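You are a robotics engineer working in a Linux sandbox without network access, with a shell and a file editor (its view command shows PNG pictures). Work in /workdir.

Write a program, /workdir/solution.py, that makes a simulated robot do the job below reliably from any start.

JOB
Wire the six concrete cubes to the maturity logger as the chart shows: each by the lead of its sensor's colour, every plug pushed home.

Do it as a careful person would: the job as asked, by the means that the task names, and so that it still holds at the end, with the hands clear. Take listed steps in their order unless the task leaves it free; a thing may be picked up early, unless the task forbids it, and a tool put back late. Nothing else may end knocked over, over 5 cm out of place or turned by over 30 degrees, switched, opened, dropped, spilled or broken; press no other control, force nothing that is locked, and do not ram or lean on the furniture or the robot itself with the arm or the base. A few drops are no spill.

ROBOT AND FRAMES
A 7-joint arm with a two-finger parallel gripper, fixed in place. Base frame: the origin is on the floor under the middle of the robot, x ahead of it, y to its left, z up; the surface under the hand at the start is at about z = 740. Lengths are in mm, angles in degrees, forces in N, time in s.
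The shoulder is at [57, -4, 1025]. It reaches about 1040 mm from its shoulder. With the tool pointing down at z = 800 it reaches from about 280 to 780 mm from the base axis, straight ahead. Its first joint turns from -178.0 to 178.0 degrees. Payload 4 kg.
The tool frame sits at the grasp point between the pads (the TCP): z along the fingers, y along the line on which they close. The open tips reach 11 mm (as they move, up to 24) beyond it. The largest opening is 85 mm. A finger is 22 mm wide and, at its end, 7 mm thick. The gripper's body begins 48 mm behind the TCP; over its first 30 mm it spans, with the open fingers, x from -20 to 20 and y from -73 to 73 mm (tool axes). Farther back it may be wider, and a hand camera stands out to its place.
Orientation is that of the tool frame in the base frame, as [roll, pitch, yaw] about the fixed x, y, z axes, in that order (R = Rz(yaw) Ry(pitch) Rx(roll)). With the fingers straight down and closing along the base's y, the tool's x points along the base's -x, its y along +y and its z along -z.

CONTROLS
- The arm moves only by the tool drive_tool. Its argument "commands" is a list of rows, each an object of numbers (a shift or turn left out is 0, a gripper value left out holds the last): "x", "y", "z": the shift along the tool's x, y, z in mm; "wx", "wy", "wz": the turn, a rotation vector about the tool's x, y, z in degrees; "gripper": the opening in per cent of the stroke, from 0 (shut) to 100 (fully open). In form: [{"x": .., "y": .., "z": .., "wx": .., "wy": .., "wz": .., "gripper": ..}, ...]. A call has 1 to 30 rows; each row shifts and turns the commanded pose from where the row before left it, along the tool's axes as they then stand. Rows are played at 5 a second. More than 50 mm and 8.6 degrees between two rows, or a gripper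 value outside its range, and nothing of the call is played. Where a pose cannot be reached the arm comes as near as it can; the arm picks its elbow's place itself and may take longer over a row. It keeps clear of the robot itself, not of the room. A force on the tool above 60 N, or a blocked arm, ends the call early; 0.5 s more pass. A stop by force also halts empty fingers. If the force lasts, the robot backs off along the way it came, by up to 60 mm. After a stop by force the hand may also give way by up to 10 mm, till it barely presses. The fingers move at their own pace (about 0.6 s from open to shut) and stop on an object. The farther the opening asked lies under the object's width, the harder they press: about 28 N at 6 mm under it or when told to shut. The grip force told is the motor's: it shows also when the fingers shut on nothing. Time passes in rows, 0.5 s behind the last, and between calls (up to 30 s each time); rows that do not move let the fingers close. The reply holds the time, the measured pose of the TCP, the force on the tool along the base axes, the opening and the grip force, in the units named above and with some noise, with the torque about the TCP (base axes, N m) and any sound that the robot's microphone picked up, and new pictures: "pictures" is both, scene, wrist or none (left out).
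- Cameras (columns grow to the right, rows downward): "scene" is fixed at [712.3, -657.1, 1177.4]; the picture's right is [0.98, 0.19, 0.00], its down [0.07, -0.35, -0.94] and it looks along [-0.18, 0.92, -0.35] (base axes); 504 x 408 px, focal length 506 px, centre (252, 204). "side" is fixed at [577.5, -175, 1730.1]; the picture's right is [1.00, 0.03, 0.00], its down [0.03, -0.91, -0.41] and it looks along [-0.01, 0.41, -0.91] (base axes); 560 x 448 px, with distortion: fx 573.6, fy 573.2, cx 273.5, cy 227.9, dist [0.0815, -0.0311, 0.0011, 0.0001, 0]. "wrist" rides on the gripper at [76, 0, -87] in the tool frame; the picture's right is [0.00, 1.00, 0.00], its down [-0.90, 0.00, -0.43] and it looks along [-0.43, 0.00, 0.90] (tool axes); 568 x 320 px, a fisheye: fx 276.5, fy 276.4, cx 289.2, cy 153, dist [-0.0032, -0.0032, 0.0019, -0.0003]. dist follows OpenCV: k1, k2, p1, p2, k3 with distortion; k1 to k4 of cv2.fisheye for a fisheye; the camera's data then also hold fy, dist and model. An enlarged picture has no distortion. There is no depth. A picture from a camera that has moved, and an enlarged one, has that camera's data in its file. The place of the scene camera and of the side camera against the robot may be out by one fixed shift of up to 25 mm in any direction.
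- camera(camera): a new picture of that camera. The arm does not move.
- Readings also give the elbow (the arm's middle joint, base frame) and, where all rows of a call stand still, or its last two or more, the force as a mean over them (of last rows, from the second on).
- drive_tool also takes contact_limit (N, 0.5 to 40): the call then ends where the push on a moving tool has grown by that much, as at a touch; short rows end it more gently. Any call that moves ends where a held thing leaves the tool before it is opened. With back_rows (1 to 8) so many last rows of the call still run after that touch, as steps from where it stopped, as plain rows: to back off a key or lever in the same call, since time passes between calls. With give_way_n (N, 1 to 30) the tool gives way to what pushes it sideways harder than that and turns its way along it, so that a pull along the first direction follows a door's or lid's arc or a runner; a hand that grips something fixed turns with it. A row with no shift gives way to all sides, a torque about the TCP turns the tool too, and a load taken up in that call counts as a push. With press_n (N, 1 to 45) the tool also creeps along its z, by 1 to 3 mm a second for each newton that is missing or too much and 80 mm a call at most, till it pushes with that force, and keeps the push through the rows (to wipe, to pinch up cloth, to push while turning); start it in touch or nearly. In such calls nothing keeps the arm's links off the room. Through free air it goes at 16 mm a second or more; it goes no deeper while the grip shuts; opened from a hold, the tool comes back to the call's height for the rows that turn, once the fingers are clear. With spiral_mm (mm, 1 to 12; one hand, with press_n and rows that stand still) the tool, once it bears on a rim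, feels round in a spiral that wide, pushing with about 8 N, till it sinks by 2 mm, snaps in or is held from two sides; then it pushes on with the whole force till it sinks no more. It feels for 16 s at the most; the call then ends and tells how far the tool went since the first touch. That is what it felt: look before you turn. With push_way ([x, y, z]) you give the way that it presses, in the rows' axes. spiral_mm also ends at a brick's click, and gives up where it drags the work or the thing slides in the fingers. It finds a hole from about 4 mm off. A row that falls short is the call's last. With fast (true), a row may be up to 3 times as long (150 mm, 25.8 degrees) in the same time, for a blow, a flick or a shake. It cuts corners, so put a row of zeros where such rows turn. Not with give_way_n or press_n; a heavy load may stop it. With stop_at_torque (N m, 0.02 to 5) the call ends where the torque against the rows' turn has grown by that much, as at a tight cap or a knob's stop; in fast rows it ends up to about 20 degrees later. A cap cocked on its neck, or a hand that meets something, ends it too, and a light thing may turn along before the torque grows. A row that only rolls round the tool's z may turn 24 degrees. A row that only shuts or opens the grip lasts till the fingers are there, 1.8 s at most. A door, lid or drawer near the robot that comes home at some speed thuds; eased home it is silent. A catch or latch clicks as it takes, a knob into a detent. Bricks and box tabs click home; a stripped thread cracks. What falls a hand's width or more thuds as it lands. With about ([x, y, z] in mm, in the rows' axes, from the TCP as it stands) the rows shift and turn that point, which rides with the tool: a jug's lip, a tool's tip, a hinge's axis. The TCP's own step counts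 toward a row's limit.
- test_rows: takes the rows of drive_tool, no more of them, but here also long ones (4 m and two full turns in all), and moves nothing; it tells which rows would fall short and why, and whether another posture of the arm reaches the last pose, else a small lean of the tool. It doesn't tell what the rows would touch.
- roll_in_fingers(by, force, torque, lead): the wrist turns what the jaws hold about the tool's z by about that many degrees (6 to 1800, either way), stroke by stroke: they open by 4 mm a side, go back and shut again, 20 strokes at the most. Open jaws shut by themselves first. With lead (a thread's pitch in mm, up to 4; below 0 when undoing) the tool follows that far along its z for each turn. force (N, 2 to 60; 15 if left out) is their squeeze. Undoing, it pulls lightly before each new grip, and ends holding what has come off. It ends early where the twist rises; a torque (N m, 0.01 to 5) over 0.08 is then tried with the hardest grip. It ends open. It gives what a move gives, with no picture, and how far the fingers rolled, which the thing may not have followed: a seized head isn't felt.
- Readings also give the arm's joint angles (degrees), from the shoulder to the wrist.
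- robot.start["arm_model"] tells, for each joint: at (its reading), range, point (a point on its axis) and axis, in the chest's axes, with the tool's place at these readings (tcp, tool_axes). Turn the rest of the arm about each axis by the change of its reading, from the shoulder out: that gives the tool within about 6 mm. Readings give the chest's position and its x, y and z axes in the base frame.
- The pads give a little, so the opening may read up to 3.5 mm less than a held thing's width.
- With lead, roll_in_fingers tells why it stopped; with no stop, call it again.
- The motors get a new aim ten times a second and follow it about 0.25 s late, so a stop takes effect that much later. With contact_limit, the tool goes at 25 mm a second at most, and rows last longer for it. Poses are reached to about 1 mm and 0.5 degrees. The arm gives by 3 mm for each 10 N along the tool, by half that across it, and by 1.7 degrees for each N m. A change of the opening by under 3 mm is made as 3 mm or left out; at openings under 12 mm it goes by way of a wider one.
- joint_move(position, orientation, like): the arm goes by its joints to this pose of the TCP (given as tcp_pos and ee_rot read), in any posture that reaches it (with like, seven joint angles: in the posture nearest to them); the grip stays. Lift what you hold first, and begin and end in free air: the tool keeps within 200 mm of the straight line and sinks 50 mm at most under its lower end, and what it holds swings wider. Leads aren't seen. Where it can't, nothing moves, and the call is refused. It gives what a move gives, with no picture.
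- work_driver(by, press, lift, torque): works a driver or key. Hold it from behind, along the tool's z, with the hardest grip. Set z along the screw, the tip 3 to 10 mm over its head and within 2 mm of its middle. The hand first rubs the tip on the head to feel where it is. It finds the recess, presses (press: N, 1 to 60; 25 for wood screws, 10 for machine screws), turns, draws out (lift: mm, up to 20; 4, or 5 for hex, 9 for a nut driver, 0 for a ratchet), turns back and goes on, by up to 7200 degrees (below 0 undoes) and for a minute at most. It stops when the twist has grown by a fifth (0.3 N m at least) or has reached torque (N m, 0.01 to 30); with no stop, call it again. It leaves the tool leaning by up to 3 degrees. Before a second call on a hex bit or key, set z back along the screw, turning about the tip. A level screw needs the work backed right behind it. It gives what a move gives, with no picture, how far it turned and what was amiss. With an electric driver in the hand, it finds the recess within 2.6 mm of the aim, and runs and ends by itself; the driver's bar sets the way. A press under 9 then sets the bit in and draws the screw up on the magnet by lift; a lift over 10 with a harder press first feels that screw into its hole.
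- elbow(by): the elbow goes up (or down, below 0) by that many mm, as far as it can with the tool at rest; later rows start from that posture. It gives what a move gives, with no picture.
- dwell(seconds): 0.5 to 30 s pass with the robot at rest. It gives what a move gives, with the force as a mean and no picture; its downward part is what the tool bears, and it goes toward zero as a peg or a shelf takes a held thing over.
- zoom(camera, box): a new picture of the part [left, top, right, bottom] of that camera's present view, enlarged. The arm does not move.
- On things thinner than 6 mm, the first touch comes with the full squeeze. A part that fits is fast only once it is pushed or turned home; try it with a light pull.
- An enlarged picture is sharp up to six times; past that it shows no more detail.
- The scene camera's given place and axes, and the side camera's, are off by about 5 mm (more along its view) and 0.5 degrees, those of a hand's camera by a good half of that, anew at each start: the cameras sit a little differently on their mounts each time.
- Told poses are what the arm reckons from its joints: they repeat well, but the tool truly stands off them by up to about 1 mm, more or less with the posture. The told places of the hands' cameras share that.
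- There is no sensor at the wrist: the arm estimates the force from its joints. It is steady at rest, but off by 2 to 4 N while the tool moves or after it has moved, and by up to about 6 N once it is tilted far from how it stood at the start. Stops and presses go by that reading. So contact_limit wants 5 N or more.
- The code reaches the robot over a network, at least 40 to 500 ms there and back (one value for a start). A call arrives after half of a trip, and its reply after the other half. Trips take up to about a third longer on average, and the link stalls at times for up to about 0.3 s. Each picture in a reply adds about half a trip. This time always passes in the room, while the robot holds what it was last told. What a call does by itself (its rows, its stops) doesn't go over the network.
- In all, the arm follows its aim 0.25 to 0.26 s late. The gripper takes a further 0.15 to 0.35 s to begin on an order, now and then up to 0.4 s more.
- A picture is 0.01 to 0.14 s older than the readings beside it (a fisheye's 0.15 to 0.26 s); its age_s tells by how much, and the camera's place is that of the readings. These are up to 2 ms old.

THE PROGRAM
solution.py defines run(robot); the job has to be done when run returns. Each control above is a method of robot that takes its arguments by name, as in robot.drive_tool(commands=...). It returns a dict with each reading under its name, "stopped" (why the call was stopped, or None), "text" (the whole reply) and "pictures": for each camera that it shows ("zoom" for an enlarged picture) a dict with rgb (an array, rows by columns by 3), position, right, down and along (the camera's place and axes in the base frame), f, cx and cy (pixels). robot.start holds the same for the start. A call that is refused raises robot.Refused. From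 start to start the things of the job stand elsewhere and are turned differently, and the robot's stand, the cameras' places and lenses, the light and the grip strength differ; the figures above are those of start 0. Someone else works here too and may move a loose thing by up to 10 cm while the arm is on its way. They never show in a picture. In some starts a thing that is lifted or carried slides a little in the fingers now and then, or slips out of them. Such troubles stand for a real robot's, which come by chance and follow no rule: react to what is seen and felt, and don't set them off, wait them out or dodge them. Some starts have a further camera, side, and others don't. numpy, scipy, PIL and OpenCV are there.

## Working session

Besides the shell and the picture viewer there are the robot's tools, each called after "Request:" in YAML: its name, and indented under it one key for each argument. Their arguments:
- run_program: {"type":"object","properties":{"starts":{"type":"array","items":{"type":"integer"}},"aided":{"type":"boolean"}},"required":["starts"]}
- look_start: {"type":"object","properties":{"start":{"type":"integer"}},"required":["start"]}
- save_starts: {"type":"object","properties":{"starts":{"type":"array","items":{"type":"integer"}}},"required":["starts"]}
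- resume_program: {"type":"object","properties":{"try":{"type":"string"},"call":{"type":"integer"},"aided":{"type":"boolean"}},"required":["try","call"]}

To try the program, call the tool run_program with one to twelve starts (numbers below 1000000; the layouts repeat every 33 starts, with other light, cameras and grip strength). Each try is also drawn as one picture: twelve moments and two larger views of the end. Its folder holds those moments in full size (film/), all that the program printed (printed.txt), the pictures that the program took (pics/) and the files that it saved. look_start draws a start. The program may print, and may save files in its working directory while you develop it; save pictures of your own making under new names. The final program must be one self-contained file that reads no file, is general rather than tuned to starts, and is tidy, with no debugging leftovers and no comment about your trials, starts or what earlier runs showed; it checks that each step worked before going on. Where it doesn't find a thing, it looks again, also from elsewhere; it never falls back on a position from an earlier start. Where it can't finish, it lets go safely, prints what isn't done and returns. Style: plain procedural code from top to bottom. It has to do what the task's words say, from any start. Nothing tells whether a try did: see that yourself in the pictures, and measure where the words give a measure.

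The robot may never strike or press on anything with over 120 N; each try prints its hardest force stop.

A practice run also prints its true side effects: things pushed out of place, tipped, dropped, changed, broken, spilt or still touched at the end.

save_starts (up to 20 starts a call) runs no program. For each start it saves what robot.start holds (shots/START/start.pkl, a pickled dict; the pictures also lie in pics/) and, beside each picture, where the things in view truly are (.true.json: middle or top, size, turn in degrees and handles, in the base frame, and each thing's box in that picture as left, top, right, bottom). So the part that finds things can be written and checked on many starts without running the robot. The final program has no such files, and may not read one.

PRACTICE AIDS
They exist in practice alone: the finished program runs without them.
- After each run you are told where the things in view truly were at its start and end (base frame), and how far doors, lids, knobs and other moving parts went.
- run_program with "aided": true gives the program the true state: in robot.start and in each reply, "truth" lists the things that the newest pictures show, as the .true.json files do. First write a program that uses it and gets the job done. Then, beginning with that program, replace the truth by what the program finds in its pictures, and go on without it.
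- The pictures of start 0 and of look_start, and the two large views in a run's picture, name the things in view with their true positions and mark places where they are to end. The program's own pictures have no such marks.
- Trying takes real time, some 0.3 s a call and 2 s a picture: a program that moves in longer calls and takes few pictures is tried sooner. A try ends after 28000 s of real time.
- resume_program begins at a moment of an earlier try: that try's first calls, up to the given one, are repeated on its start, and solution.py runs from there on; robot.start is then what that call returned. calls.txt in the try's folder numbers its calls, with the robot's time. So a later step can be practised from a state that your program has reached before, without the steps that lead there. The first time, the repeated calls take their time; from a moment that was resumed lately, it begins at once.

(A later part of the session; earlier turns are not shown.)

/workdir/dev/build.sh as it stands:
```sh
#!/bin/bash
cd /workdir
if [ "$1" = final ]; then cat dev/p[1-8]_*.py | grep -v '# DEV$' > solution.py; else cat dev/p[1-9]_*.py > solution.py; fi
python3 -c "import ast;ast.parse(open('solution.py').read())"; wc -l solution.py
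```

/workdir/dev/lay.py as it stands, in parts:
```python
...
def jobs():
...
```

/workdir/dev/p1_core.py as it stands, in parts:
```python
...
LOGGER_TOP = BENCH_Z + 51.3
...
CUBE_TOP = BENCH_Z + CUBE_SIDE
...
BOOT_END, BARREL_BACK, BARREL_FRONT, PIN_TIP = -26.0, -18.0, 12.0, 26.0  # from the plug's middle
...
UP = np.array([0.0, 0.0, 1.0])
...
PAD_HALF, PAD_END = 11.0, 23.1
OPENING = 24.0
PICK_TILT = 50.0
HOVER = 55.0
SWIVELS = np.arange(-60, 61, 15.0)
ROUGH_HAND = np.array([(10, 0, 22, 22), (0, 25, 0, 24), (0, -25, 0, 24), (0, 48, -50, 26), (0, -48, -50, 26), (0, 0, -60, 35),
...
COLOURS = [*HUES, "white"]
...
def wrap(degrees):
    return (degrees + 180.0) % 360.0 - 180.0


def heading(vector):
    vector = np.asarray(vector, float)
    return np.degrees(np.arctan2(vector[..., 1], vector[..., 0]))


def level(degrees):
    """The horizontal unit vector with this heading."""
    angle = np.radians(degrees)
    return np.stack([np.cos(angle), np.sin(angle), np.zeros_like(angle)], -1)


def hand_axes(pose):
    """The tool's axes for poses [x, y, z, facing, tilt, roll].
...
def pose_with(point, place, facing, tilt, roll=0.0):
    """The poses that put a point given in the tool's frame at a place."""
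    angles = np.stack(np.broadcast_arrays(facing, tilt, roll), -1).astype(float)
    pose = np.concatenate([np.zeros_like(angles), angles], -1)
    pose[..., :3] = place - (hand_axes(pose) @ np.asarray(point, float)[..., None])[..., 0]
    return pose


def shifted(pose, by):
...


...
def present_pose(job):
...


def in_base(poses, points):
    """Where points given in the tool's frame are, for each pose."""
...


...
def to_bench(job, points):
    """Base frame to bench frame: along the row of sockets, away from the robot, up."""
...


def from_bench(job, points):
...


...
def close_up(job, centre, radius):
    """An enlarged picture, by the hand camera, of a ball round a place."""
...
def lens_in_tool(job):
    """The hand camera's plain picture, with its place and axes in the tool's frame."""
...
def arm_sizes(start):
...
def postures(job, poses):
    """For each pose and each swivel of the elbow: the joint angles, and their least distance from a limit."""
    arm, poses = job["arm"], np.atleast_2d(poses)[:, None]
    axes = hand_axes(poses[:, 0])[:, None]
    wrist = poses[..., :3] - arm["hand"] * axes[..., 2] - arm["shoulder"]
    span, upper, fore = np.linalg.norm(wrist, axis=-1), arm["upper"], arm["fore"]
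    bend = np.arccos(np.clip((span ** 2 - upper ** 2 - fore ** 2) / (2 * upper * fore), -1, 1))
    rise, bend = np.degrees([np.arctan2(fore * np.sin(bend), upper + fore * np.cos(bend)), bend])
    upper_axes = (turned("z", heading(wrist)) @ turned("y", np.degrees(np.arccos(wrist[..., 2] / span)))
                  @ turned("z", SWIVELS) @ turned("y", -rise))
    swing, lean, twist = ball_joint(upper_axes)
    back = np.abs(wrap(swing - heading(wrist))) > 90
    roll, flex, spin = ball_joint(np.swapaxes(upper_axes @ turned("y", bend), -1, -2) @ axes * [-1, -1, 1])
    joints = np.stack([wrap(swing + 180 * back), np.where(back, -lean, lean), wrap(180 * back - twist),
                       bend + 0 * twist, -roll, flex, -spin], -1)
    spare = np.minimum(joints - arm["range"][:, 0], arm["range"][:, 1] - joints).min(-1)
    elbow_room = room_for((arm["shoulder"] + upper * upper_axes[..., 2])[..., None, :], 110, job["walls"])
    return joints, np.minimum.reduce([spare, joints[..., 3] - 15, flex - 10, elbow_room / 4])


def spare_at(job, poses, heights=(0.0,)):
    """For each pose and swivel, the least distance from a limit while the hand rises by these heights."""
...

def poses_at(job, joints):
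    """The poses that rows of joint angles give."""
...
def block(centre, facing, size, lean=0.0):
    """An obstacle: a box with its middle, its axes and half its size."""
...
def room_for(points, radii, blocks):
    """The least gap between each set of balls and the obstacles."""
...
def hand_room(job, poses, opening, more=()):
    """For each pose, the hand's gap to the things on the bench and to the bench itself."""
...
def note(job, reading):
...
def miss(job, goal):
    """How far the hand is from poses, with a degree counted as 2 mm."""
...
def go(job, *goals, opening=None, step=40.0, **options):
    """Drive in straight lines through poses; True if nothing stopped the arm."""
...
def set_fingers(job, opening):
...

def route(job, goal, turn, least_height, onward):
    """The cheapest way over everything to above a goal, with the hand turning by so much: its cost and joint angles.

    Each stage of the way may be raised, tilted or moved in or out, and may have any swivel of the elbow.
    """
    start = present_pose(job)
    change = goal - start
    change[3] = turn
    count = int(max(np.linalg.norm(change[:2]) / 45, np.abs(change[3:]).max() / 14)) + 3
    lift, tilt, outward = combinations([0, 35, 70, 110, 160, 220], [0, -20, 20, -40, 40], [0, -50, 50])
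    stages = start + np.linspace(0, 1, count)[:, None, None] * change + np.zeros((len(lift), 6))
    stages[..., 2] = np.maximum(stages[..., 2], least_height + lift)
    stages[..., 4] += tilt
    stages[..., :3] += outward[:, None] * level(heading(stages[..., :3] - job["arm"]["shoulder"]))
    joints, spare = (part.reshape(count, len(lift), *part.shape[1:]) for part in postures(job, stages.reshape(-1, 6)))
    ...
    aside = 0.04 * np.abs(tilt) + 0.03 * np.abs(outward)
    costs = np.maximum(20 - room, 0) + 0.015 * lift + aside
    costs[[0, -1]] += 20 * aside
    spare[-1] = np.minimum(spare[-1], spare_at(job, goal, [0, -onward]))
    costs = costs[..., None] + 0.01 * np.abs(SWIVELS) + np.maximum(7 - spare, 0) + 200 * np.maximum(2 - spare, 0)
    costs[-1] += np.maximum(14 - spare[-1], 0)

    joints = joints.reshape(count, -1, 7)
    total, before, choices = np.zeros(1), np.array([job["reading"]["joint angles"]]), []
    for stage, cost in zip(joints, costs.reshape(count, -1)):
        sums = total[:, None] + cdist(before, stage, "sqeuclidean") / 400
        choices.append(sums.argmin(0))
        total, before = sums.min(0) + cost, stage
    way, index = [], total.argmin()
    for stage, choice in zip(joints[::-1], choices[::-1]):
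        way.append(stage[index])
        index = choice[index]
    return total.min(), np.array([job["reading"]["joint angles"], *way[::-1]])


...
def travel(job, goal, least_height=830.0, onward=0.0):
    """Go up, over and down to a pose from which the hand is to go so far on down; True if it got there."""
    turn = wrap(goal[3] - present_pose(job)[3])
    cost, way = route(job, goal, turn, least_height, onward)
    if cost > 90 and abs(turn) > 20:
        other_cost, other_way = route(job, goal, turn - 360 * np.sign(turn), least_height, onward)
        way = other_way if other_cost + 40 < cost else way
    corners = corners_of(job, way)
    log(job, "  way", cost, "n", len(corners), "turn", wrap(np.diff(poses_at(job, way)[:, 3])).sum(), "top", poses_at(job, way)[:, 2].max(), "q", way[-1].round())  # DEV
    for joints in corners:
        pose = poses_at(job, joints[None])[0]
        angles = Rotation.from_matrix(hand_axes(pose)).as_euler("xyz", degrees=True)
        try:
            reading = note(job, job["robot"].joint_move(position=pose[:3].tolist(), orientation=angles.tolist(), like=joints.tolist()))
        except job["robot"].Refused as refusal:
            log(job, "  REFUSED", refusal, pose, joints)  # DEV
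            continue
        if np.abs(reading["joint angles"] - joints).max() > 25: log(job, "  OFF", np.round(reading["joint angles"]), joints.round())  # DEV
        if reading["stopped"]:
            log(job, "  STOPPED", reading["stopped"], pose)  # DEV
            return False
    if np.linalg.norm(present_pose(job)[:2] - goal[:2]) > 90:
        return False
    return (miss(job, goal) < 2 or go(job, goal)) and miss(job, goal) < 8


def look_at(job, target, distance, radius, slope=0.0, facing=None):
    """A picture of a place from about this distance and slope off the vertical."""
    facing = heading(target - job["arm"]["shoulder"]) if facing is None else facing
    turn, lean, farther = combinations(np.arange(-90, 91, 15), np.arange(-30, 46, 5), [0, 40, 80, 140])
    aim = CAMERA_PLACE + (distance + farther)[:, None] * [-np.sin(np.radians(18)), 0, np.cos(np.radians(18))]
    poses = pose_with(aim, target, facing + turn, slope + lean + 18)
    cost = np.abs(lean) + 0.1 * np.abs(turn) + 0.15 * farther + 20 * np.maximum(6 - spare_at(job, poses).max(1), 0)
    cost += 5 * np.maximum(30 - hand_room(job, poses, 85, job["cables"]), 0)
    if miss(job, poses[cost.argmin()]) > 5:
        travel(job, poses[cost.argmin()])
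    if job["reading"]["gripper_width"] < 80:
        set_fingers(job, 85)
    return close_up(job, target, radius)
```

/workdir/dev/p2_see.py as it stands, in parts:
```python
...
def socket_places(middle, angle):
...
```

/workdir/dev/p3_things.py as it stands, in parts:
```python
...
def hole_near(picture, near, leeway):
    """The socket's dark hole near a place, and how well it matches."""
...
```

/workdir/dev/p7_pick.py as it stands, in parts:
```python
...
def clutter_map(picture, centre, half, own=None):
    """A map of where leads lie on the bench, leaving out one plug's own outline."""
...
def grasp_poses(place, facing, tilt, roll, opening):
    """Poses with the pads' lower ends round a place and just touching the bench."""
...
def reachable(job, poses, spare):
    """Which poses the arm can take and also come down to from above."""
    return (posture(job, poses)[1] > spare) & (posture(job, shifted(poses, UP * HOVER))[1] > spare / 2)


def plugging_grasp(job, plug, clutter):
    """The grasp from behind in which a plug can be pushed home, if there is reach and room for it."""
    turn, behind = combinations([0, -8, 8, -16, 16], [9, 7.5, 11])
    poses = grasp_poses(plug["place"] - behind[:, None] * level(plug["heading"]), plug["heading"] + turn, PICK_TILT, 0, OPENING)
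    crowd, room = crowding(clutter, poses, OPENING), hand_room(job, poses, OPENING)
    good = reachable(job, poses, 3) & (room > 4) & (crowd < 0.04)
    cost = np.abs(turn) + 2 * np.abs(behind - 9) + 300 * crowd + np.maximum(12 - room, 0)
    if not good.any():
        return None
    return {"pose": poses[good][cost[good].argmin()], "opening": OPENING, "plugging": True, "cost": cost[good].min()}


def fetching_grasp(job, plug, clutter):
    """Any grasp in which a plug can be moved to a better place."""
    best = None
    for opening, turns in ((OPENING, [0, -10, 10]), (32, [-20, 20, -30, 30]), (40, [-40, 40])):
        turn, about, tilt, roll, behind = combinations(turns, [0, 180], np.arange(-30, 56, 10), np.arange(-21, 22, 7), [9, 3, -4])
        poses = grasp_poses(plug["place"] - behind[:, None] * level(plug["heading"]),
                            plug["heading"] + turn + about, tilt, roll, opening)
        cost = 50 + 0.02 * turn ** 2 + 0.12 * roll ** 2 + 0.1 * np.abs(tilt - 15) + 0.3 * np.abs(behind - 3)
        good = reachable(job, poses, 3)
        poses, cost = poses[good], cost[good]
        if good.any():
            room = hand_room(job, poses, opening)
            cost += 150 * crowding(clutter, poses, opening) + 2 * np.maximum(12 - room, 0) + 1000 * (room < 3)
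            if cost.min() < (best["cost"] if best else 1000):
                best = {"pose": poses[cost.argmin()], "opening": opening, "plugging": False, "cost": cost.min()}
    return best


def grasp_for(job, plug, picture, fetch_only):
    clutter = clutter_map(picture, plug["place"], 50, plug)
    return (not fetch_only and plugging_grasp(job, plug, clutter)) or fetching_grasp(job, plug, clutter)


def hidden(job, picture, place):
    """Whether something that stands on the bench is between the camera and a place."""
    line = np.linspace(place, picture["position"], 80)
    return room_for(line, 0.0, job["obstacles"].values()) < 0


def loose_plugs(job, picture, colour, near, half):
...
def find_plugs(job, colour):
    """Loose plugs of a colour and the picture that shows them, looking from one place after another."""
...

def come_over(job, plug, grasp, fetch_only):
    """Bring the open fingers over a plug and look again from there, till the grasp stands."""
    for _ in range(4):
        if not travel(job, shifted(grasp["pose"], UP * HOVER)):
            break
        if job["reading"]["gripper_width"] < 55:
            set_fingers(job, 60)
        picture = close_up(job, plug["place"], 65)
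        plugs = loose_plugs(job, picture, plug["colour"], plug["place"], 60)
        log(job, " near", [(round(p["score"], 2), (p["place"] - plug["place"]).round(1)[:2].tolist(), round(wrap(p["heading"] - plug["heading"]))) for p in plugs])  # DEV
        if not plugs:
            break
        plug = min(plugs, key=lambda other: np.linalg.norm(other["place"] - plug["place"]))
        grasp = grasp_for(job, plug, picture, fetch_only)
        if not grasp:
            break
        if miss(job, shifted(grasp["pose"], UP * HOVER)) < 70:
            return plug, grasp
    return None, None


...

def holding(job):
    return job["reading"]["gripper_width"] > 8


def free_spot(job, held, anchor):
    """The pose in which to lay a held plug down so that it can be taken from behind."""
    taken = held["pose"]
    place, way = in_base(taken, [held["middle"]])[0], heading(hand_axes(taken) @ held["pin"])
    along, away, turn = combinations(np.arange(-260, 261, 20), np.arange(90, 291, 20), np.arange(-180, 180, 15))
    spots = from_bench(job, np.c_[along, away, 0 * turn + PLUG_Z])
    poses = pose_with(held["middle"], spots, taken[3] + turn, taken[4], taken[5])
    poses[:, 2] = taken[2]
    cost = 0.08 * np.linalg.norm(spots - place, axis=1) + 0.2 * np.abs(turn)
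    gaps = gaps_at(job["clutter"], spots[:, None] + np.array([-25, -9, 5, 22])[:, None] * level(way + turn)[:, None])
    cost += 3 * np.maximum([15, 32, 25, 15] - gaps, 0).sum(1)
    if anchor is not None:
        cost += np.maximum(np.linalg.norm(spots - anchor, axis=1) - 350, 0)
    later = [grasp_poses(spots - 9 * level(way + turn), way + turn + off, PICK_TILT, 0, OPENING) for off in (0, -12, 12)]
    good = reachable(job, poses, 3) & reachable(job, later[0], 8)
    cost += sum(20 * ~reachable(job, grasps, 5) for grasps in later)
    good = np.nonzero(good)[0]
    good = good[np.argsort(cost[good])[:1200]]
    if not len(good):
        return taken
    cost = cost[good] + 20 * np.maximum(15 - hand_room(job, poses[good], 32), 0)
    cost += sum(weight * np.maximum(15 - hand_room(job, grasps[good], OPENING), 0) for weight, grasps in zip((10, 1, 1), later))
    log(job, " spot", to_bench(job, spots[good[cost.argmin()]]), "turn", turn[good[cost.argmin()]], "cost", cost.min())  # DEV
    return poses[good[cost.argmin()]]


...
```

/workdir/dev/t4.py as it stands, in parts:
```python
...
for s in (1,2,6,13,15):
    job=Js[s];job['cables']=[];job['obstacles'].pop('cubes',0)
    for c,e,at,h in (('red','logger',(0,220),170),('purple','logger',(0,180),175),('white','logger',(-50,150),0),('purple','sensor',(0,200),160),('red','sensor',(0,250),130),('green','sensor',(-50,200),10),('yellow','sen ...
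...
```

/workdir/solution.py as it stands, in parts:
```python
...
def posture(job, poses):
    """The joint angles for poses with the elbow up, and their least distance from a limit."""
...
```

```bash
cd /workdir; python3 - <<'E'
s=open('dev/p1_core.py').read()
s=s.replace('''    joints = np.stack([wrap(swing + 180 * back), np.where(back, -lean, lean), wrap(180 * back - twist),
                       bend + 0 * twist, -roll, flex, -spin], -1)
''','''    over = 180 * job["flipped"]
    joints = np.stack([wrap(swing + 180 * back), np.where(back, -lean, lean), wrap(180 * back - twist), bend + 0 * twist,
                       wrap(over - roll), -flex if over else flex, wrap(over - spin)], -1)
''')
s=s.replace('''def route(job, goal, turn, least_height, onward):
    """The cheapest way over everything to above a goal, with the hand turning by so much: its cost and joint angles.

    Each stage of the way may be raised, tilted or moved in or out, and may have any swivel of the elbow.
    """
    start = present_pose(job)
''','''def route(job, start, start_joints, goal, turn, least_height, onward):
    """The cheapest way over everything to above a goal, with the hand turning by so much: its cost and joint angles.

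    Each stage of the way may be raised, tilted or moved in or out, and may have any swivel of the elbow.
    """
''')
s=s.replace('''np.zeros(1), np.array([job["reading"]["joint angles"]]), []''','''np.zeros(1), np.array([start_joints]), []''')
s=s.replace('''np.array([job["reading"]["joint angles"], *way[::-1]])''','''np.array([start_joints, *way[::-1]])''')
s=s.replace('''    turn = wrap(goal[3] - present_pose(job)[3])
    cost, way = route(job, goal, turn, least_height, onward)
    if cost > 90 and abs(turn) > 20:
        other_cost, other_way = route(job, goal, turn - 360 * np.sign(turn), least_height, onward)
''','''    ends = present_pose(job), job["reading"]["joint angles"], goal
    turn = wrap(goal[3] - ends[0][3])
    cost, way = route(job, *ends, turn, least_height, onward)
    if cost > 90:
        other_cost, other_way = route(job, *ends, turn - np.copysign(360, turn), least_height, onward)
''')
s=s.replace('''def look_at(job, target''','''def flip_wrist(job, flipped):
    """Change between the wrist's two postures, high up; each lets the hand turn through the gap in the other's range."""
    if flipped != job["flipped"]:
        swing = heading(from_bench(job, [0, 100, 0]) - job["arm"]["shoulder"])
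        spin = np.clip(wrap(present_pose(job)[3] - swing), -150, 150)
        travel(job, poses_at(job, np.array([[swing, 0, 0, 125, 0, 25, np.copysign(max(abs(spin), 60), spin)]]))[0])
        job["flipped"] = flipped


def look_at(job, target''')
s=s.replace('''    facing = heading(target - job["arm"]["shoulder"]) if facing is None else facing
''','''    flip_wrist(job, False)
    facing = heading(target - job["arm"]["shoulder"]) if facing is None else facing
''')
s=s.replace('SWIVELS = ','''POKES = [(0, 0), (2, 0), (-2, 0), (1, 2), (-1, -2), (1, -2), (-1, 2), (4, 0), (-4, 0), (3, 2), (-3, -2), (3, -2), (-3, 2),
         (6, 0), (-6, 0), (0, 4), (0, -4)]  # where to feel for a hole: along the hand's facing and across it
SWIVELS = ''',1)
open('dev/p1_core.py','w').write(s)

s=open('dev/p7_pick.py').read()
s=s.replace('''    return (posture(job, poses)[1] > spare) & (posture(job, shifted(poses, UP * HOVER))[1] > spare / 2)
''','''    return spare_at(dict(job, flipped=False), poses, [0, HOVER]).max(1) > spare
''')
s=s.replace('''    cost = np.abs(turn) + 2 * np.abs(behind - 9) + 300 * crowd + np.maximum(12 - room, 0)
''','''    cost = np.abs(turn) + 2 * np.abs(behind - 9) + 300 * crowd + np.maximum(12 - room, 0) + habit(job, poses)
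    good &= cost < 60
''')
s=s.replace('''2 * np.maximum(12 - room, 0) + 1000 * (room < 3)
''','''2 * np.maximum(12 - room, 0) + 1000 * (room < 3)
            cost += habit(job, poses)
''')
s=s.replace('''def plugging_grasp(job''','''def habit(job, poses):
    """A cost that favours the grasp over which the hand already stands, and shuns those like one that failed."""
    cost = 12.0 * (miss(job, shifted(poses, UP * HOVER)) > 70)
    for failed in job["failed"]:
        apart = np.linalg.norm(poses[:, :3] - failed[:3], axis=1) + 0.4 * np.abs(wrap(poses[:, 3:] - failed[3:])).sum(1)
        cost += 4 * np.maximum(20 - apart, 0)
    return cost


def plugging_grasp(job''')
a=s.index('def grasp_for(job'); b=s.index('def hidden(job')
s=s[:a]+'''def grasp_for(job, plug, picture):
    clutter = clutter_map(picture, plug["place"], 50, plug)
    return plugging_grasp(job, plug, clutter) or fetching_grasp(job, plug, clutter)


'''+s[b:]
a=s.index('def come_over(job'); b=s.index('def holding(job')
s=s[:a]+'''def held_as(plug, pose):
    """A plug's middle and pin in the tool's frame once the fingers have shut on it at a pose."""
    axes = hand_axes(pose)
    along = np.cross([0, 1, 0], UP @ axes)
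    along *= np.sign(along @ (level(plug["heading"]) @ axes)) / np.linalg.norm(along)
    return {"colour": plug["colour"], "middle": (plug["place"] - pose[:3]) @ axes * [1, 0, 1], "pin": along, "pose": pose}


def come_over(job, plug, grasp, hole):
    """Bring the open fingers over a plug and look again from there, till the grasp stands."""
    for _ in range(4):
        flip_wrist(job, grasp["plugging"] and better_flipped(job, held_as(plug, grasp["pose"]), hole))
        if not travel(job, shifted(grasp["pose"], UP * HOVER), onward=HOVER):
            job["failed"].append(grasp["pose"])
            break
        if job["reading"]["gripper_width"] < 55:
            set_fingers(job, 60)
        picture = close_up(job, plug["place"], 65)
        plugs = loose_plugs(job, picture, plug["colour"], plug["place"], 60)
        log(job, " near", [(round(p["score"], 2), (p["place"] - plug["place"]).round(1)[:2].tolist(), round(wrap(p["heading"] - plug["heading"]))) for p in plugs])  # DEV
        if not plugs:
            job["failed"].append(grasp["pose"])
            break
        plug, planned = min(plugs, key=lambda other: np.linalg.norm(other["place"] - plug["place"])), grasp
        grasp = grasp_for(job, plug, picture)
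        if not grasp:
            break
        if miss(job, shifted(grasp["pose"], UP * HOVER)) < 70 and grasp["plugging"] <= planned["plugging"]:
            return plug, grasp
    return None, None


def take(job, plug, grasp):
    """Lower the fingers round a plug, shut them and lift it. Tells how it is held, or None."""
    pose = grasp["pose"]
    if go(job, shifted(pose, UP * HOVER), opening=grasp["opening"]) and go(job, shifted(pose, UP * 16), step=20):
        go(job, shifted(pose, UP * -3), step=2.5, contact_limit=6)
    height = present_pose(job)[2] - pose[2]
    width = 0.0
    if height < (2.0 if grasp["plugging"] else 5.0):
        go(job, shifted(pose, UP * (min(height, 1.5) + 1.2 if height < 2 else height + 0.5)))
        width = set_fingers(job, 0)
    log(job, " take", grasp["plugging"], "touch", height, "width", width, "miss", miss(job, pose))  # DEV
    if not 9 < width < (13.5 if grasp["plugging"] else 26):
        job["failed"].append(pose)
        let_go(job, grasp["opening"], UP * HOVER)
        return None
    held = held_as(plug, present_pose(job))
    go(job, shifted(present_pose(job), UP * 35), step=15)
    return held


def let_go(job, opening, away):
    set_fingers(job, opening)
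    go(job, shifted(present_pose(job), away), step=15)


'''+s[b:]
a=s.index('    later = [grasp_poses(spots'); 
s=s[:a]+'''    cheap = np.argsort(cost)[:3000]
    poses, spots, ways, cost = poses[cheap], spots[cheap], way + turn[cheap], cost[cheap]
    later = [grasp_poses(spots - 9 * level(ways), ways + off, PICK_TILT, 0, OPENING) for off in (0, -12, 12)]
    cost += 1000 * (spare_at(job, poses, [0, HOVER]).max(1) < 3) + 500 * ~reachable(job, later[0], 8)
    cost += sum(20 * ~reachable(job, grasps, 5) for grasps in later[1:])
    cheap = np.argsort(cost)[:600]
    cost = cost[cheap] + 20 * np.maximum(15 - hand_room(job, poses[cheap], 32), 0)
    cost += sum(weight * np.maximum(15 - hand_room(job, grasps[cheap], OPENING), 0) for weight, grasps in zip((10, 1, 1), later))
    best = cheap[cost.argmin()]
    log(job, " spot", to_bench(job, spots[best])[:2], "turn", wrap(ways[best] - way), "cost", cost.min())  # DEV
    return poses[best], {"colour": held["colour"], "place": spots[best], "heading": ways[best]}


def lay_down(job, held, anchor):
    """Carry a held plug to a free spot and leave it there. Tells how it should now lie, or None."""
    pose, plug = free_spot(job, held, anchor)
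    there = travel(job, shifted(pose, UP * 15), 800, 15) and holding(job)
    if there:
        go(job, shifted(pose, UP * 0.5), step=4, contact_limit=8)
    log(job, " laid", there, miss(job, pose), job["reading"]["gripper_width"])  # DEV
    let_go(job, 28, UP * HOVER)
    return plug if there else None
'''
s=s.replace('"""The pose in which to lay a held plug down so that it can be taken from behind."""','"""The pose in which to lay a held plug down so that it can be taken from behind, and how it will then lie."""')
open('dev/p7_pick.py','w').write(s)
E
cat > dev/p8_plug.py <<'E'


# ---------------------------------------------------------------- plugging in

def socket_place(job, colour, end):
    if end == "sensor":
        return job["sensors"][colour]
    return socket_places(from_bench(job, [0, 0, LOGGER_TOP]), job["angle"])[job["channels"][colour] - 1]


def plugging_pose(job, held, hole):
    """The pose with the held plug upright and its tip at a hole, the hand on the side away from the leads."""
    tilt = -np.degrees(np.arctan2(held["pin"][0], held["pin"][2]))
    facing = job["angle"] + np.arange(-180, 180, 5.0)
    poses = pose_with(held["middle"] + PIN_TIP * held["pin"], hole, facing, tilt)
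    spare = spare_at(job, poses, [-16, 30]).max(1)
    lowest = shifted(poses, UP * -14)
    room = hand_room(job, lowest, 18)
    cost = 0.2 * np.abs(wrap(facing - heading(hole - from_bench(job, [0, 600, 0]))))
    cost += 2 * np.maximum(7 - spare, 0) + 2 * np.maximum(8 - room, 0) + 1000 * ((spare < 1.5) | (room < -1))
    cost += np.clip(5 - hand_room(job, lowest, 18, job["stems"]), 0, 15)
    return poses[cost.argmin()]


def better_flipped(job, held, hole):
    """Whether the wrist has to be flipped for the hand to turn the short way from a grasp to a hole."""
    costs = []
    for flipped in (False, True):
        trial = dict(job, flipped=flipped)
        start, goal = shifted(held["pose"], UP * 35), shifted(plugging_pose(trial, held, hole), UP * 30)
        spare = spare_at(trial, held["pose"], [0, HOVER])[0]
        joints = postures(trial, start)[0][0, spare.argmax()]
        costs.append(route(trial, start, joints, goal, wrap(goal[3] - start[3]), CARRY_HEIGHT, 45)[0]
                     + 200 * max(2 - spare.max(), 0) + 40 * (flipped != job["flipped"]))
    log(job, " flip", np.round(costs))  # DEV
    return bool(costs[1] < costs[0])


def feel_for_hole(job, pose):
    """Set the pin down at one point after another round a pose till it sinks in; True if it did."""
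    for along, across in POKES:
        aim, now = shifted(pose, along * level(pose[3]) + across * level(pose[3] + 90)), present_pose(job)
        go(job, shifted(now, UP * max(pose[2] + 3 - now[2], 2)), shifted(aim, UP * 4), step=12)
        go(job, shifted(aim, UP * -16), step=1.6, contact_limit=12)
        depth = pose[2] - present_pose(job)[2]
        log(job, " poke", along, across, "depth", depth, job["reading"]["gripper_width"])  # DEV
        if (along, across) == (0, 0) or depth > 5.5: close_up(job, in_base(pose, [[10, 0, 25]])[0], 40)  # DEV
        if not holding(job):
            break
        if depth > 5.5:
            return True
    return False


def press_on_shoulder(job, held, clicks):
    """Move the fingers from the barrel of a plug that stands in its socket to its boot and push till it clicks."""
    now = present_pose(job)
    shoulder = in_base(now, [held["middle"] + BARREL_BACK * held["pin"]])[0]
    pose = pose_with([PAD_HALF, 0, PAD_END], shoulder + 3 * UP, *now[3:])
    down = (-UP @ hand_axes(pose)).tolist()
    for _ in range(3):
        set_fingers(job, 19)
        go(job, pose, step=10)
        width = set_fingers(job, 0)
        if width > 9:
            pose = shifted(pose, UP * 3)
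        elif width > 2:
            go(job, shifted(pose, UP * -30), step=2.5, contact_limit=32)
            log(job, " push", width, "click", job["clicks"] - clicks, "sunk", pose[2] - present_pose(job)[2], np.round(job["reading"]["wrist_force"]))  # DEV
            if job["clicks"] == clicks:
                note(job, job["robot"].drive_tool(commands=[{"x": 0.0}] * 8, press_n=45, push_way=down))
                log(job, " PRESS", "click", job["clicks"] - clicks, "sunk", pose[2] - present_pose(job)[2], np.round(job["reading"]["wrist_force"]))  # DEV
        if not 4 < width < 9: log(job, " BOOT", width)  # DEV
        close_up(job, shoulder - 10 * UP, 40)  # DEV
        if job["clicks"] > clicks or width < 2:
            break


def push_home(job, held, end):
    """Carry a held plug to its socket and push it in; True if it clicked."""
    colour, clicks = held["colour"], job["clicks"]
    hole = socket_place(job, colour, end)
    pose = plugging_pose(job, held, hole)
    if not (travel(job, shifted(pose, UP * 30), CARRY_HEIGHT, 45) and holding(job)):
        log(job, " CARRY FAILED", job["reading"]["gripper_width"])  # DEV
        return False
    picture = close_up(job, hole + 30 * UP, 50)
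    seen, match = hole_near(picture, hole, 3 if end == "logger" else 6)
    log(job, " hole", "facing", wrap(pose[3] - job["angle"]), match, (seen - hole) @ level(np.array([pose[3], pose[3] + 90])).T, "width", job["reading"]["gripper_width"])  # DEV
    job["held"] = held  # DEV
    if match > 0.72:
        pose = shifted(pose, seen - hole)
    if not feel_for_hole(job, pose):
        go(job, shifted(pose, UP * 40), step=10)
        return False
    if job["clicks"] == clicks:
        press_on_shoulder(job, held, clicks)
    let_go(job, 20, -45 * hand_axes(pose)[:, 2])
    if job["clicks"] == clicks:
        return False
    job["plugged"].add((colour, end))
    job["obstacles"][colour, end, "plug"] = block(hole + 19 * UP, job["angle"], [11, 11, 38])
    job["stems"].append(block(hole + 45 * UP, job["angle"], [8, 8, 90]))
    job["cables"].append(block(hole + 40 * UP, job["angle"], [70, 70, 80]))
    return True


def choose_plug(job, colour):
    """The loose plug of a colour that is most hemmed in, as the other will be pulled about, and a grasp for it."""
    plugs, picture = find_plugs(job, colour)
    plugs = sorted(plugs[:2], key=lambda plug: room_for(plug["place"][None], 0.0, job["obstacles"].values()))
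    for plug in plugs:
        grasp = grasp_for(job, plug, picture)
        log(job, colour, [(round(p["score"], 2), to_bench(job, p["place"])[:2].round().tolist(), round(wrap(p["heading"] - job["angle"]))) for p in plugs], grasp and (round(grasp["cost"]), np.round(wrap(grasp["pose"][3:] - [plug["heading"], 0, 0])).tolist()))  # DEV
        if grasp:
            return plug, grasp
    return None, None


def connect(job, colour, end):
    """Put a loose plug of a colour into the logger or the sensor, trying again where a step fails."""
    other = "sensor" if end == "logger" else "logger"
    anchor = socket_place(job, colour, other) if (colour, other) in job["plugged"] else None
    laid, job["failed"] = None, []
    log(job, "==", colour, end)  # DEV
    for _ in range(6):
        if laid:
            pose = grasp_poses(laid["place"] - 9 * level(laid["heading"]), laid["heading"], PICK_TILT, 0, OPENING)
            plug, grasp, laid = laid, {"pose": pose, "plugging": True}, None
        else:
            plug, grasp = choose_plug(job, colour)
            if not plug:
                return False
        plug, grasp = come_over(job, plug, grasp, socket_place(job, colour, end))
        held = plug and take(job, plug, grasp)
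        if held and grasp["plugging"] and push_home(job, held, end):
            return True
        if held and holding(job) and job["reading"]["gripper_force"] > 5:
            laid = lay_down(job, held, anchor)
    return False


def run(robot):
    job = {"robot": robot, "reading": robot.start, "arm": arm_sizes(robot.start), "camera error": np.zeros(6),
           "flipped": False, "clicks": 0, "obstacles": {}, "walls": [], "cables": [], "stems": [], "sensors": {}, "plugged": set()}
    job["lens"] = lens_in_tool(job)
    for step, thing in ((find_logger, "logger"), (find_cubes, "six cubes"), (find_chart, "chart")):
        if not step(job):
            print(f"Nothing is wired: the {thing} could not be made out.")
            return
    spans = {colour: np.linalg.norm(socket_place(job, colour, "sensor") - job["origin"]) for colour in COLOURS}
    order = sorted(COLOURS, key=spans.get)
    ends = [(colour, end) for colour in order[:4] for end in ("logger", "sensor")]
    ends += [(colour, end) for end in ("logger", "sensor") for colour in order[4:]]
    for colour, end in ends:
        if not connect(job, colour, end):
            print(f"Not done: the {colour} lead is not in its {end}.")
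    for along in (-300, 0, 300):  # DEV
        look_at(job, from_bench(job, [along, 40, CUBE_TOP]), 340, 200, 20)  # DEV
    print("plugged", len(job["plugged"]), "t", job["reading"]["t"])  # DEV
E
sed -i 's/^HOVER = 55.0$/HOVER = 55.0\nCARRY_HEIGHT = 870.0/' dev/p1_core.py
grep -n "posture(" dev/p[0-9]*.py; grep -n "follow(" dev/p[0-9]*.py; dev/build.sh; python3 -m pyflakes solution.py 2>/dev/null
sed -i "s/job=Js\[s\];job\['cables'\]=\[\]/job=Js[s];job['flipped']=False;job['stems']=[];job['cables']=[]/" dev/t4.py
cat > dev/t5.py <<'E'
from lay import *
def log(job,*a): print(a[1],end=' ')
Js=jobs()
for s in (1,2,6,13,15):
    job=Js[s];job.update(flipped=False,stems=[],cables=[]);job['obstacles'].pop('cubes',0)
    print(s,end=' ')
    for c,e,at,h in (('red','logger',(-40,220),160),('purple','logger',(-40,180),165),('white','logger',(-50,150),0),('purple','sensor',(-40,200),160),('red','sensor',(-40,250),130),('green','sensor',(-50,200),10),('yellow','sensor',(-80,250),10)):
        plug={'colour':c,'place':from_bench(job,[*at,746]),'heading':job['angle']+h}
        pose=grasp_poses(plug['place']-9*level(plug['heading']),plug['heading'],50,0,24)
        print(c[0]+e[0],int(wrap(plugging_pose(job,held_as(plug,pose),socket_place(job,c,e))[3]-job['angle'])),end=' ');better_flipped(job,held_as(plug,pose),socket_place(job,c,e))
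    print()
E
python3 dev/t5.py
```

```text
1265 solution.py
1 rl -75 pl -90 wl -85 ps -70 rs -120 gs -115 ys -65 
2 rl -55 pl -75 wl -85 ps -80 rs -125 gs -115 ys -65 
6 rl -70 pl -85 wl -85 ps -90 rs -120 gs -115 ys -65 
13 rl -50 pl -70 wl -85 ps -85 rs -135 gs -115 ys -60 
15 rl -90 pl -90 wl -85 ps -125 rs -155 gs -25 ys -85 
```

```bash
cd /workdir; cut -d' ' -f4- log.txt | tr -d '\n' | sed 's/flip//g;s/\.0//g'; rm log.txt; echo; grep -n "def log" -A1 dev/t5.py | head -2
```

```text
 [31, 74] [30, 72] [12, 62] [207, 70] [11, 68] [183, 72] [6, 54] [144, 75] [157, 74] [15, 65] [199, 62] [18, 84] [170, 83] [7, 60] [34, 70] [33, 69] [11, 62] [204, 63] [19, 97] [171, 75] [7, 59] [141, 76] [100, 80] [19, 68] [193, 57] [21, 103] [161, 84] [11, 64] [164, 74] [159, 66] [10, 56] [217, 68] [19, 215] [16, 68] [7, 57]
2:def log(job,*a): print(a[1],end=' ')
3-Js=jobs()
```

Request:
run_program:
  starts: [0,2,6,13,15]

```text
start 0: the program ran to its end; ended at 2052 s after 1043 calls; force stops 0; side effects: none; picture: runs/011_start0/film.png
truly, at the start (base frame, mm): green probe lead middle [534.0, 343.0, 742.0]; green probe plug middle [645.0, 212.0, 746.0], turned -145.0 degrees; green probe plug middle [675.0, 233.0, 746.0], turned 36.0 degrees; red probe lead middle [881.0, -22.0, 744.0]; red probe plug middle [808.0, 141.0, 746.0], turned -159.0 degrees; red probe plug middle [843.0, 148.0, 746.0], turned -158.0 degrees; white probe lead middle [430.0, 326.0, 742.0]; white probe plug middle [539.0, 185.0, 746.0], turned -126.0 degrees; white probe plug middle [560.0, 214.0, 746.0], turned 54.0 degrees; blue probe lead middle [835.0, -22.0, 743.0]; blue probe plug middle [672.0, 47.0, 746.0], turned -118.0 degrees; blue probe plug middle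 [690.0, 78.0, 746.0], turned -119.0 degrees; yellow probe lead middle [558.0, 504.0, 742.0]; yellow probe plug middle [597.0, 331.0, 746.0], turned 19.0 degrees; yellow probe plug middle [631.0, 342.0, 746.0], turned 19.0 degrees; purple probe lead middle [762.0, -6.0, 744.0]
truly, at the end (base frame, mm): green probe lead middle [433.0, 269.0, 823.0]; green probe plug middle [535.0, 60.0, 810.0], turned 174.0 degrees; green probe plug middle [237.0, 403.0, 868.0], turned -158.0 degrees; red probe lead middle [470.0, 249.0, 820.0]; red probe plug middle [308.0, 302.0, 868.0], turned 76.0 degrees; red probe plug middle [465.0, 129.0, 806.0], turned 30.0 degrees; white probe lead middle [518.0, 200.0, 809.0]; white probe plug middle [558.0, 36.0, 804.0], turned -142.0 degrees; white probe plug middle [429.0, 242.0, 868.0], turned -111.0 degrees; blue probe lead middle [596.0, 219.0, 779.0]; blue probe plug middle [547.0, 183.0, 749.0], turned 32.0 degrees; blue probe plug middle [530.0, 152.0, 752.0], turned 168.0 degrees; yellow probe lead middle [742.0, -47.0, 832.0]; yellow probe plug middle [737.0, -170.0, 868.0], turned -126.0 degrees; yellow probe plug middle [582.0, 13.0, 804.0], turned -125.0 degrees; purple probe lead middle [894.0, -165.0, 803.0]
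Not done: the blue lead is not in its logger.
Not done: the blue lead is not in its sensor.
Not done: the green lead is not in its logger.
Not done: the purple lead is not in its logger.
Not done: the purple lead is not in its sensor.
plugged 7 t 2051.6

start 2: the program ran to its end; ended at 1692 s after 924 calls; force stops 1, the hardest at 60 N; side effects: none; picture: runs/011_start2/film.png
truly, at the start (base frame, mm): green probe lead middle [565.0, 45.0, 742.0]; green probe plug middle [545.0, -137.0, 746.0], turned -176.0 degrees; green probe plug middle [574.0, -122.0, 746.0], turned -180.0 degrees; red probe lead middle [583.0, -412.0, 742.0]; red probe plug middle [645.0, -245.0, 746.0], turned -27.0 degrees; red probe plug middle [675.0, -262.0, 746.0], turned 145.0 degrees; white probe lead middle [501.0, -50.0, 742.0]; white probe plug middle [512.0, -226.0, 746.0], turned -171.0 degrees; white probe plug middle [547.0, -221.0, 746.0], turned 9.0 degrees; blue probe lead middle [452.0, -476.0, 742.0]; blue probe plug middle [454.0, -299.0, 746.0], turned 173.0 degrees; blue probe plug middle [489.0, -303.0, 746.0], turned 173.0 degrees; yellow probe lead middle [587.0, 27.0, 744.0]; yellow probe plug middle [622.0, -147.0, 746.0], turned -171.0 degrees; yellow probe plug middle [651.0, -136.0, 746.0], turned -160.0 degrees; purple probe lead middle [526.0, -526.0, 743.0]
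truly, at the end (base frame, mm): green probe lead middle [420.0, 12.0, 849.0]; green probe plug middle [370.0, -236.0, 804.0], turned -149.0 degrees; green probe plug middle [378.0, 229.0, 868.0], turned -142.0 degrees; red probe lead middle [407.0, -93.0, 842.0]; red probe plug middle [394.0, 99.0, 868.0], turned 124.0 degrees; red probe plug middle [370.0, -137.0, 804.0], turned 104.0 degrees; white probe lead middle [487.0, -244.0, 765.0]; white probe plug middle [370.0, -269.0, 804.0], turned -171.0 degrees; white probe plug middle [368.0, -224.0, 799.0], turned -81.0 degrees; blue probe lead middle [433.0, -344.0, 808.0]; blue probe plug middle [370.0, -171.0, 804.0], turned 45.0 degrees; blue probe plug middle [379.0, -388.0, 873.0], turned 13.0 degrees; yellow probe lead middle [450.0, -430.0, 814.0]; yellow probe plug middle [354.0, -537.0, 868.0], turned -178.0 degrees; yellow probe plug middle [370.0, -303.0, 804.0], turned -164.0 degrees; purple probe lead middle [433.0, -245.0, 790.0]
Not done: the white lead is not in its logger.
Not done: the white lead is not in its sensor.
Not done: the blue lead is not in its sensor.
Not done: the purple lead is not in its sensor.
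plugged 8 t 1691.8

start 6: the program ran to its end; ended at 2248 s after 1096 calls; force stops 0; side effects: none; picture: runs/011_start6/film.png
truly, at the start (base frame, mm): green probe lead middle [375.0, 465.0, 743.0]; green probe plug middle [495.0, 335.0, 746.0], turned 53.0 degrees; green probe plug middle [516.0, 365.0, 746.0], turned 61.0 degrees; red probe lead middle [770.0, 155.0, 744.0]; red probe plug middle [608.0, 226.0, 746.0], turned 38.0 degrees; red probe plug middle [636.0, 248.0, 746.0], turned 38.0 degrees; white probe lead middle [405.0, 375.0, 742.0]; white probe plug middle [515.0, 257.0, 746.0], turned -158.0 degrees; white probe plug middle [548.0, 270.0, 746.0], turned 22.0 degrees; blue probe lead middle [763.0, -38.0, 742.0]; blue probe plug middle [634.0, 81.0, 746.0], turned -163.0 degrees; blue probe plug middle [667.0, 91.0, 746.0], turned 19.0 degrees; yellow probe lead middle [452.0, 418.0, 743.0]; yellow probe plug middle [584.0, 305.0, 746.0], turned -122.0 degrees; yellow probe plug middle [609.0, 332.0, 746.0], turned -124.0 degrees; purple probe lead middle [786.0, 51.0, 742.0]
truly, at the end (base frame, mm): green probe lead middle [564.0, 198.0, 795.0]; green probe plug middle [500.0, 95.0, 804.0], turned -150.0 degrees; green probe plug middle [486.0, 79.0, 814.0], turned -134.0 degrees; red probe lead middle [506.0, 140.0, 801.0]; red probe plug middle [430.0, 165.0, 804.0], turned 66.0 degrees; red probe plug middle [400.0, 154.0, 798.0], turned -11.0 degrees; white probe lead middle [460.0, 220.0, 827.0]; white probe plug middle [523.0, 71.0, 804.0], turned -131.0 degrees; white probe plug middle [363.0, 235.0, 868.0], turned -169.0 degrees; blue probe lead middle [598.0, 75.0, 808.0]; blue probe plug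 middle [453.0, 141.0, 804.0], turned 55.0 degrees; blue probe plug middle [617.0, -26.0, 874.0], turned 82.0 degrees; yellow probe lead middle [675.0, 45.0, 801.0]; yellow probe plug middle [731.0, -94.0, 873.0], turned -174.0 degrees; yellow probe plug middle [546.0, 48.0, 807.0], turned -157.0 degrees; purple probe lead middle [677.0, -21.0, 863.0]
Not done: the blue lead is not in its sensor.
Not done: the red lead is not in its sensor.
Not done: the yellow lead is not in its logger.
Not done: the yellow lead is not in its sensor.
Not done: the green lead is not in its sensor.
plugged 7 t 2247.6

start 13: the program ran to its end; ended at 2055 s after 1085 calls; force stops 0; side effects: pressed on store entry with the arm or base; picture: runs/011_start13/film.png
truly, at the start (base frame, mm): green probe lead middle [554.0, -39.0, 743.0]; green probe plug middle [526.0, -214.0, 746.0], turned 179.0 degrees; green probe plug middle [561.0, -215.0, 746.0], turned 179.0 degrees; red probe lead middle [532.0, -476.0, 744.0]; red probe plug middle [574.0, -301.0, 746.0], turned 165.0 degrees; red probe plug middle [603.0, -319.0, 746.0], turned 167.0 degrees; white probe lead middle [432.0, -57.0, 742.0]; white probe plug middle [452.0, -234.0, 746.0], turned -149.0 degrees; white probe plug middle [482.0, -216.0, 746.0], turned 31.0 degrees; blue probe lead middle [433.0, -518.0, 742.0]; blue probe plug middle [421.0, -342.0, 746.0], turned 178.0 degrees; blue probe plug middle [456.0, -343.0, 746.0], turned 178.0 degrees; yellow probe lead middle [564.0, 106.0, 743.0]; yellow probe plug middle [549.0, -65.0, 746.0], turned -13.0 degrees; yellow probe plug middle [580.0, -73.0, 746.0], turned -162.0 degrees; purple probe lead middle [498.0, -483.0, 742.0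]
truly, at the end (base frame, mm): green probe lead middle [343.0, 24.0, 828.0]; green probe plug middle [327.0, 227.0, 862.0], turned 112.0 degrees; green probe plug middle [320.0, -236.0, 804.0], turned -8.0 degrees; red probe lead middle [416.0, -97.0, 811.0]; red probe plug middle [414.0, 45.0, 868.0], turned 71.0 degrees; red probe plug middle [320.0, -138.0, 804.0], turned 159.0 degrees; white probe lead middle [399.0, -111.0, 816.0]; white probe plug middle [320.0, -270.0, 804.0], turned 172.0 degrees; white probe plug middle [435.0, -145.0, 749.0], turned -69.0 degrees; blue probe lead middle [400.0, -304.0, 808.0]; blue probe plug middle [320.0, -171.0, 804.0], turned 51.0 degrees; blue probe plug middle [350.0, -413.0, 868.0], turned -1.0 degrees; yellow probe lead middle [370.0, -80.0, 825.0]; yellow probe plug middle [330.0, 103.0, 762.0], turned 64.0 degrees; yellow probe plug middle [320.0, -302.0, 804.0], turned -147.0 degrees; purple probe lead middle [360.0, -461.0, 864.0]
Not done: the white lead is not in its sensor.
Not done: the yellow lead is not in its sensor.
Not done: the green lead is not in its sensor.
plugged 9 t 2055.3

start 15: the program ran to its end; ended at 1858 s after 962 calls; force stops 0; side effects: none; picture: runs/011_start15/film.png
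truly, at the start (base frame, mm): green probe lead middle [534.0, -203.0, 742.0]; green probe plug middle [487.0, -372.0, 746.0], turned -158.0 degrees; green probe plug middle [520.0, -359.0, 746.0], turned 22.0 degrees; red probe lead middle [670.0, -583.0, 742.0]; red probe plug middle [616.0, -415.0, 746.0], turned 12.0 degrees; red probe plug middle [650.0, -408.0, 746.0], turned 12.0 degrees; white probe lead middle [483.0, -111.0, 742.0]; white probe plug middle [464.0, -286.0, 746.0], turned 179.0 degrees; white probe plug middle [499.0, -286.0, 746.0], turned 0.0 degrees; blue probe lead middle [474.0, -681.0, 742.0]; blue probe plug middle [462.0, -504.0, 746.0], turned 158.0 degrees; blue probe plug middle [495.0, -517.0, 746.0], turned 158.0 degrees; yellow probe lead middle [640.0, -74.0, 742.0]; yellow probe plug middle [623.0, -250.0, 746.0], turned 0.0 degrees; yellow probe plug middle [658.0, -250.0, 746.0], turned 0.0 degrees; purple probe lead middle [587.0, -596.0, 742.0]
truly, at the end (base frame, mm): green probe lead middle [429.0, -153.0, 843.0]; green probe plug middle [370.0, -386.0, 805.0], turned 166.0 degrees; green probe plug middle [395.0, 71.0, 868.0], turned -93.0 degrees; red probe lead middle [442.0, -144.0, 824.0]; red probe plug middle [382.0, -55.0, 868.0], turned -44.0 degrees; red probe plug middle [370.0, -288.0, 804.0], turned 7.0 degrees; white probe lead middle [364.0, -211.0, 873.0]; white probe plug middle [370.0, -420.0, 804.0], turned -173.0 degrees; white probe plug middle [362.0, -181.0, 868.0], turned -139.0 degrees; blue probe lead middle [436.0, -474.0, 809.0]; blue probe plug middle [370.0, -321.0, 804.0], turned 15.0 degrees; blue probe plug middle [358.0, -546.0, 868.0], turned -96.0 degrees; yellow probe lead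 middle [431.0, -632.0, 824.0]; yellow probe plug middle [408.0, -667.0, 874.0], turned -15.0 degrees; yellow probe plug middle [370.0, -453.0, 804.0], turned 171.0 degrees; purple probe lead middle [414.0, -604.0, 848.0]
Not done: the yellow lead is not in its logger.
Not done: the yellow lead is not in its sensor.
plugged 10 t 1857.7
```

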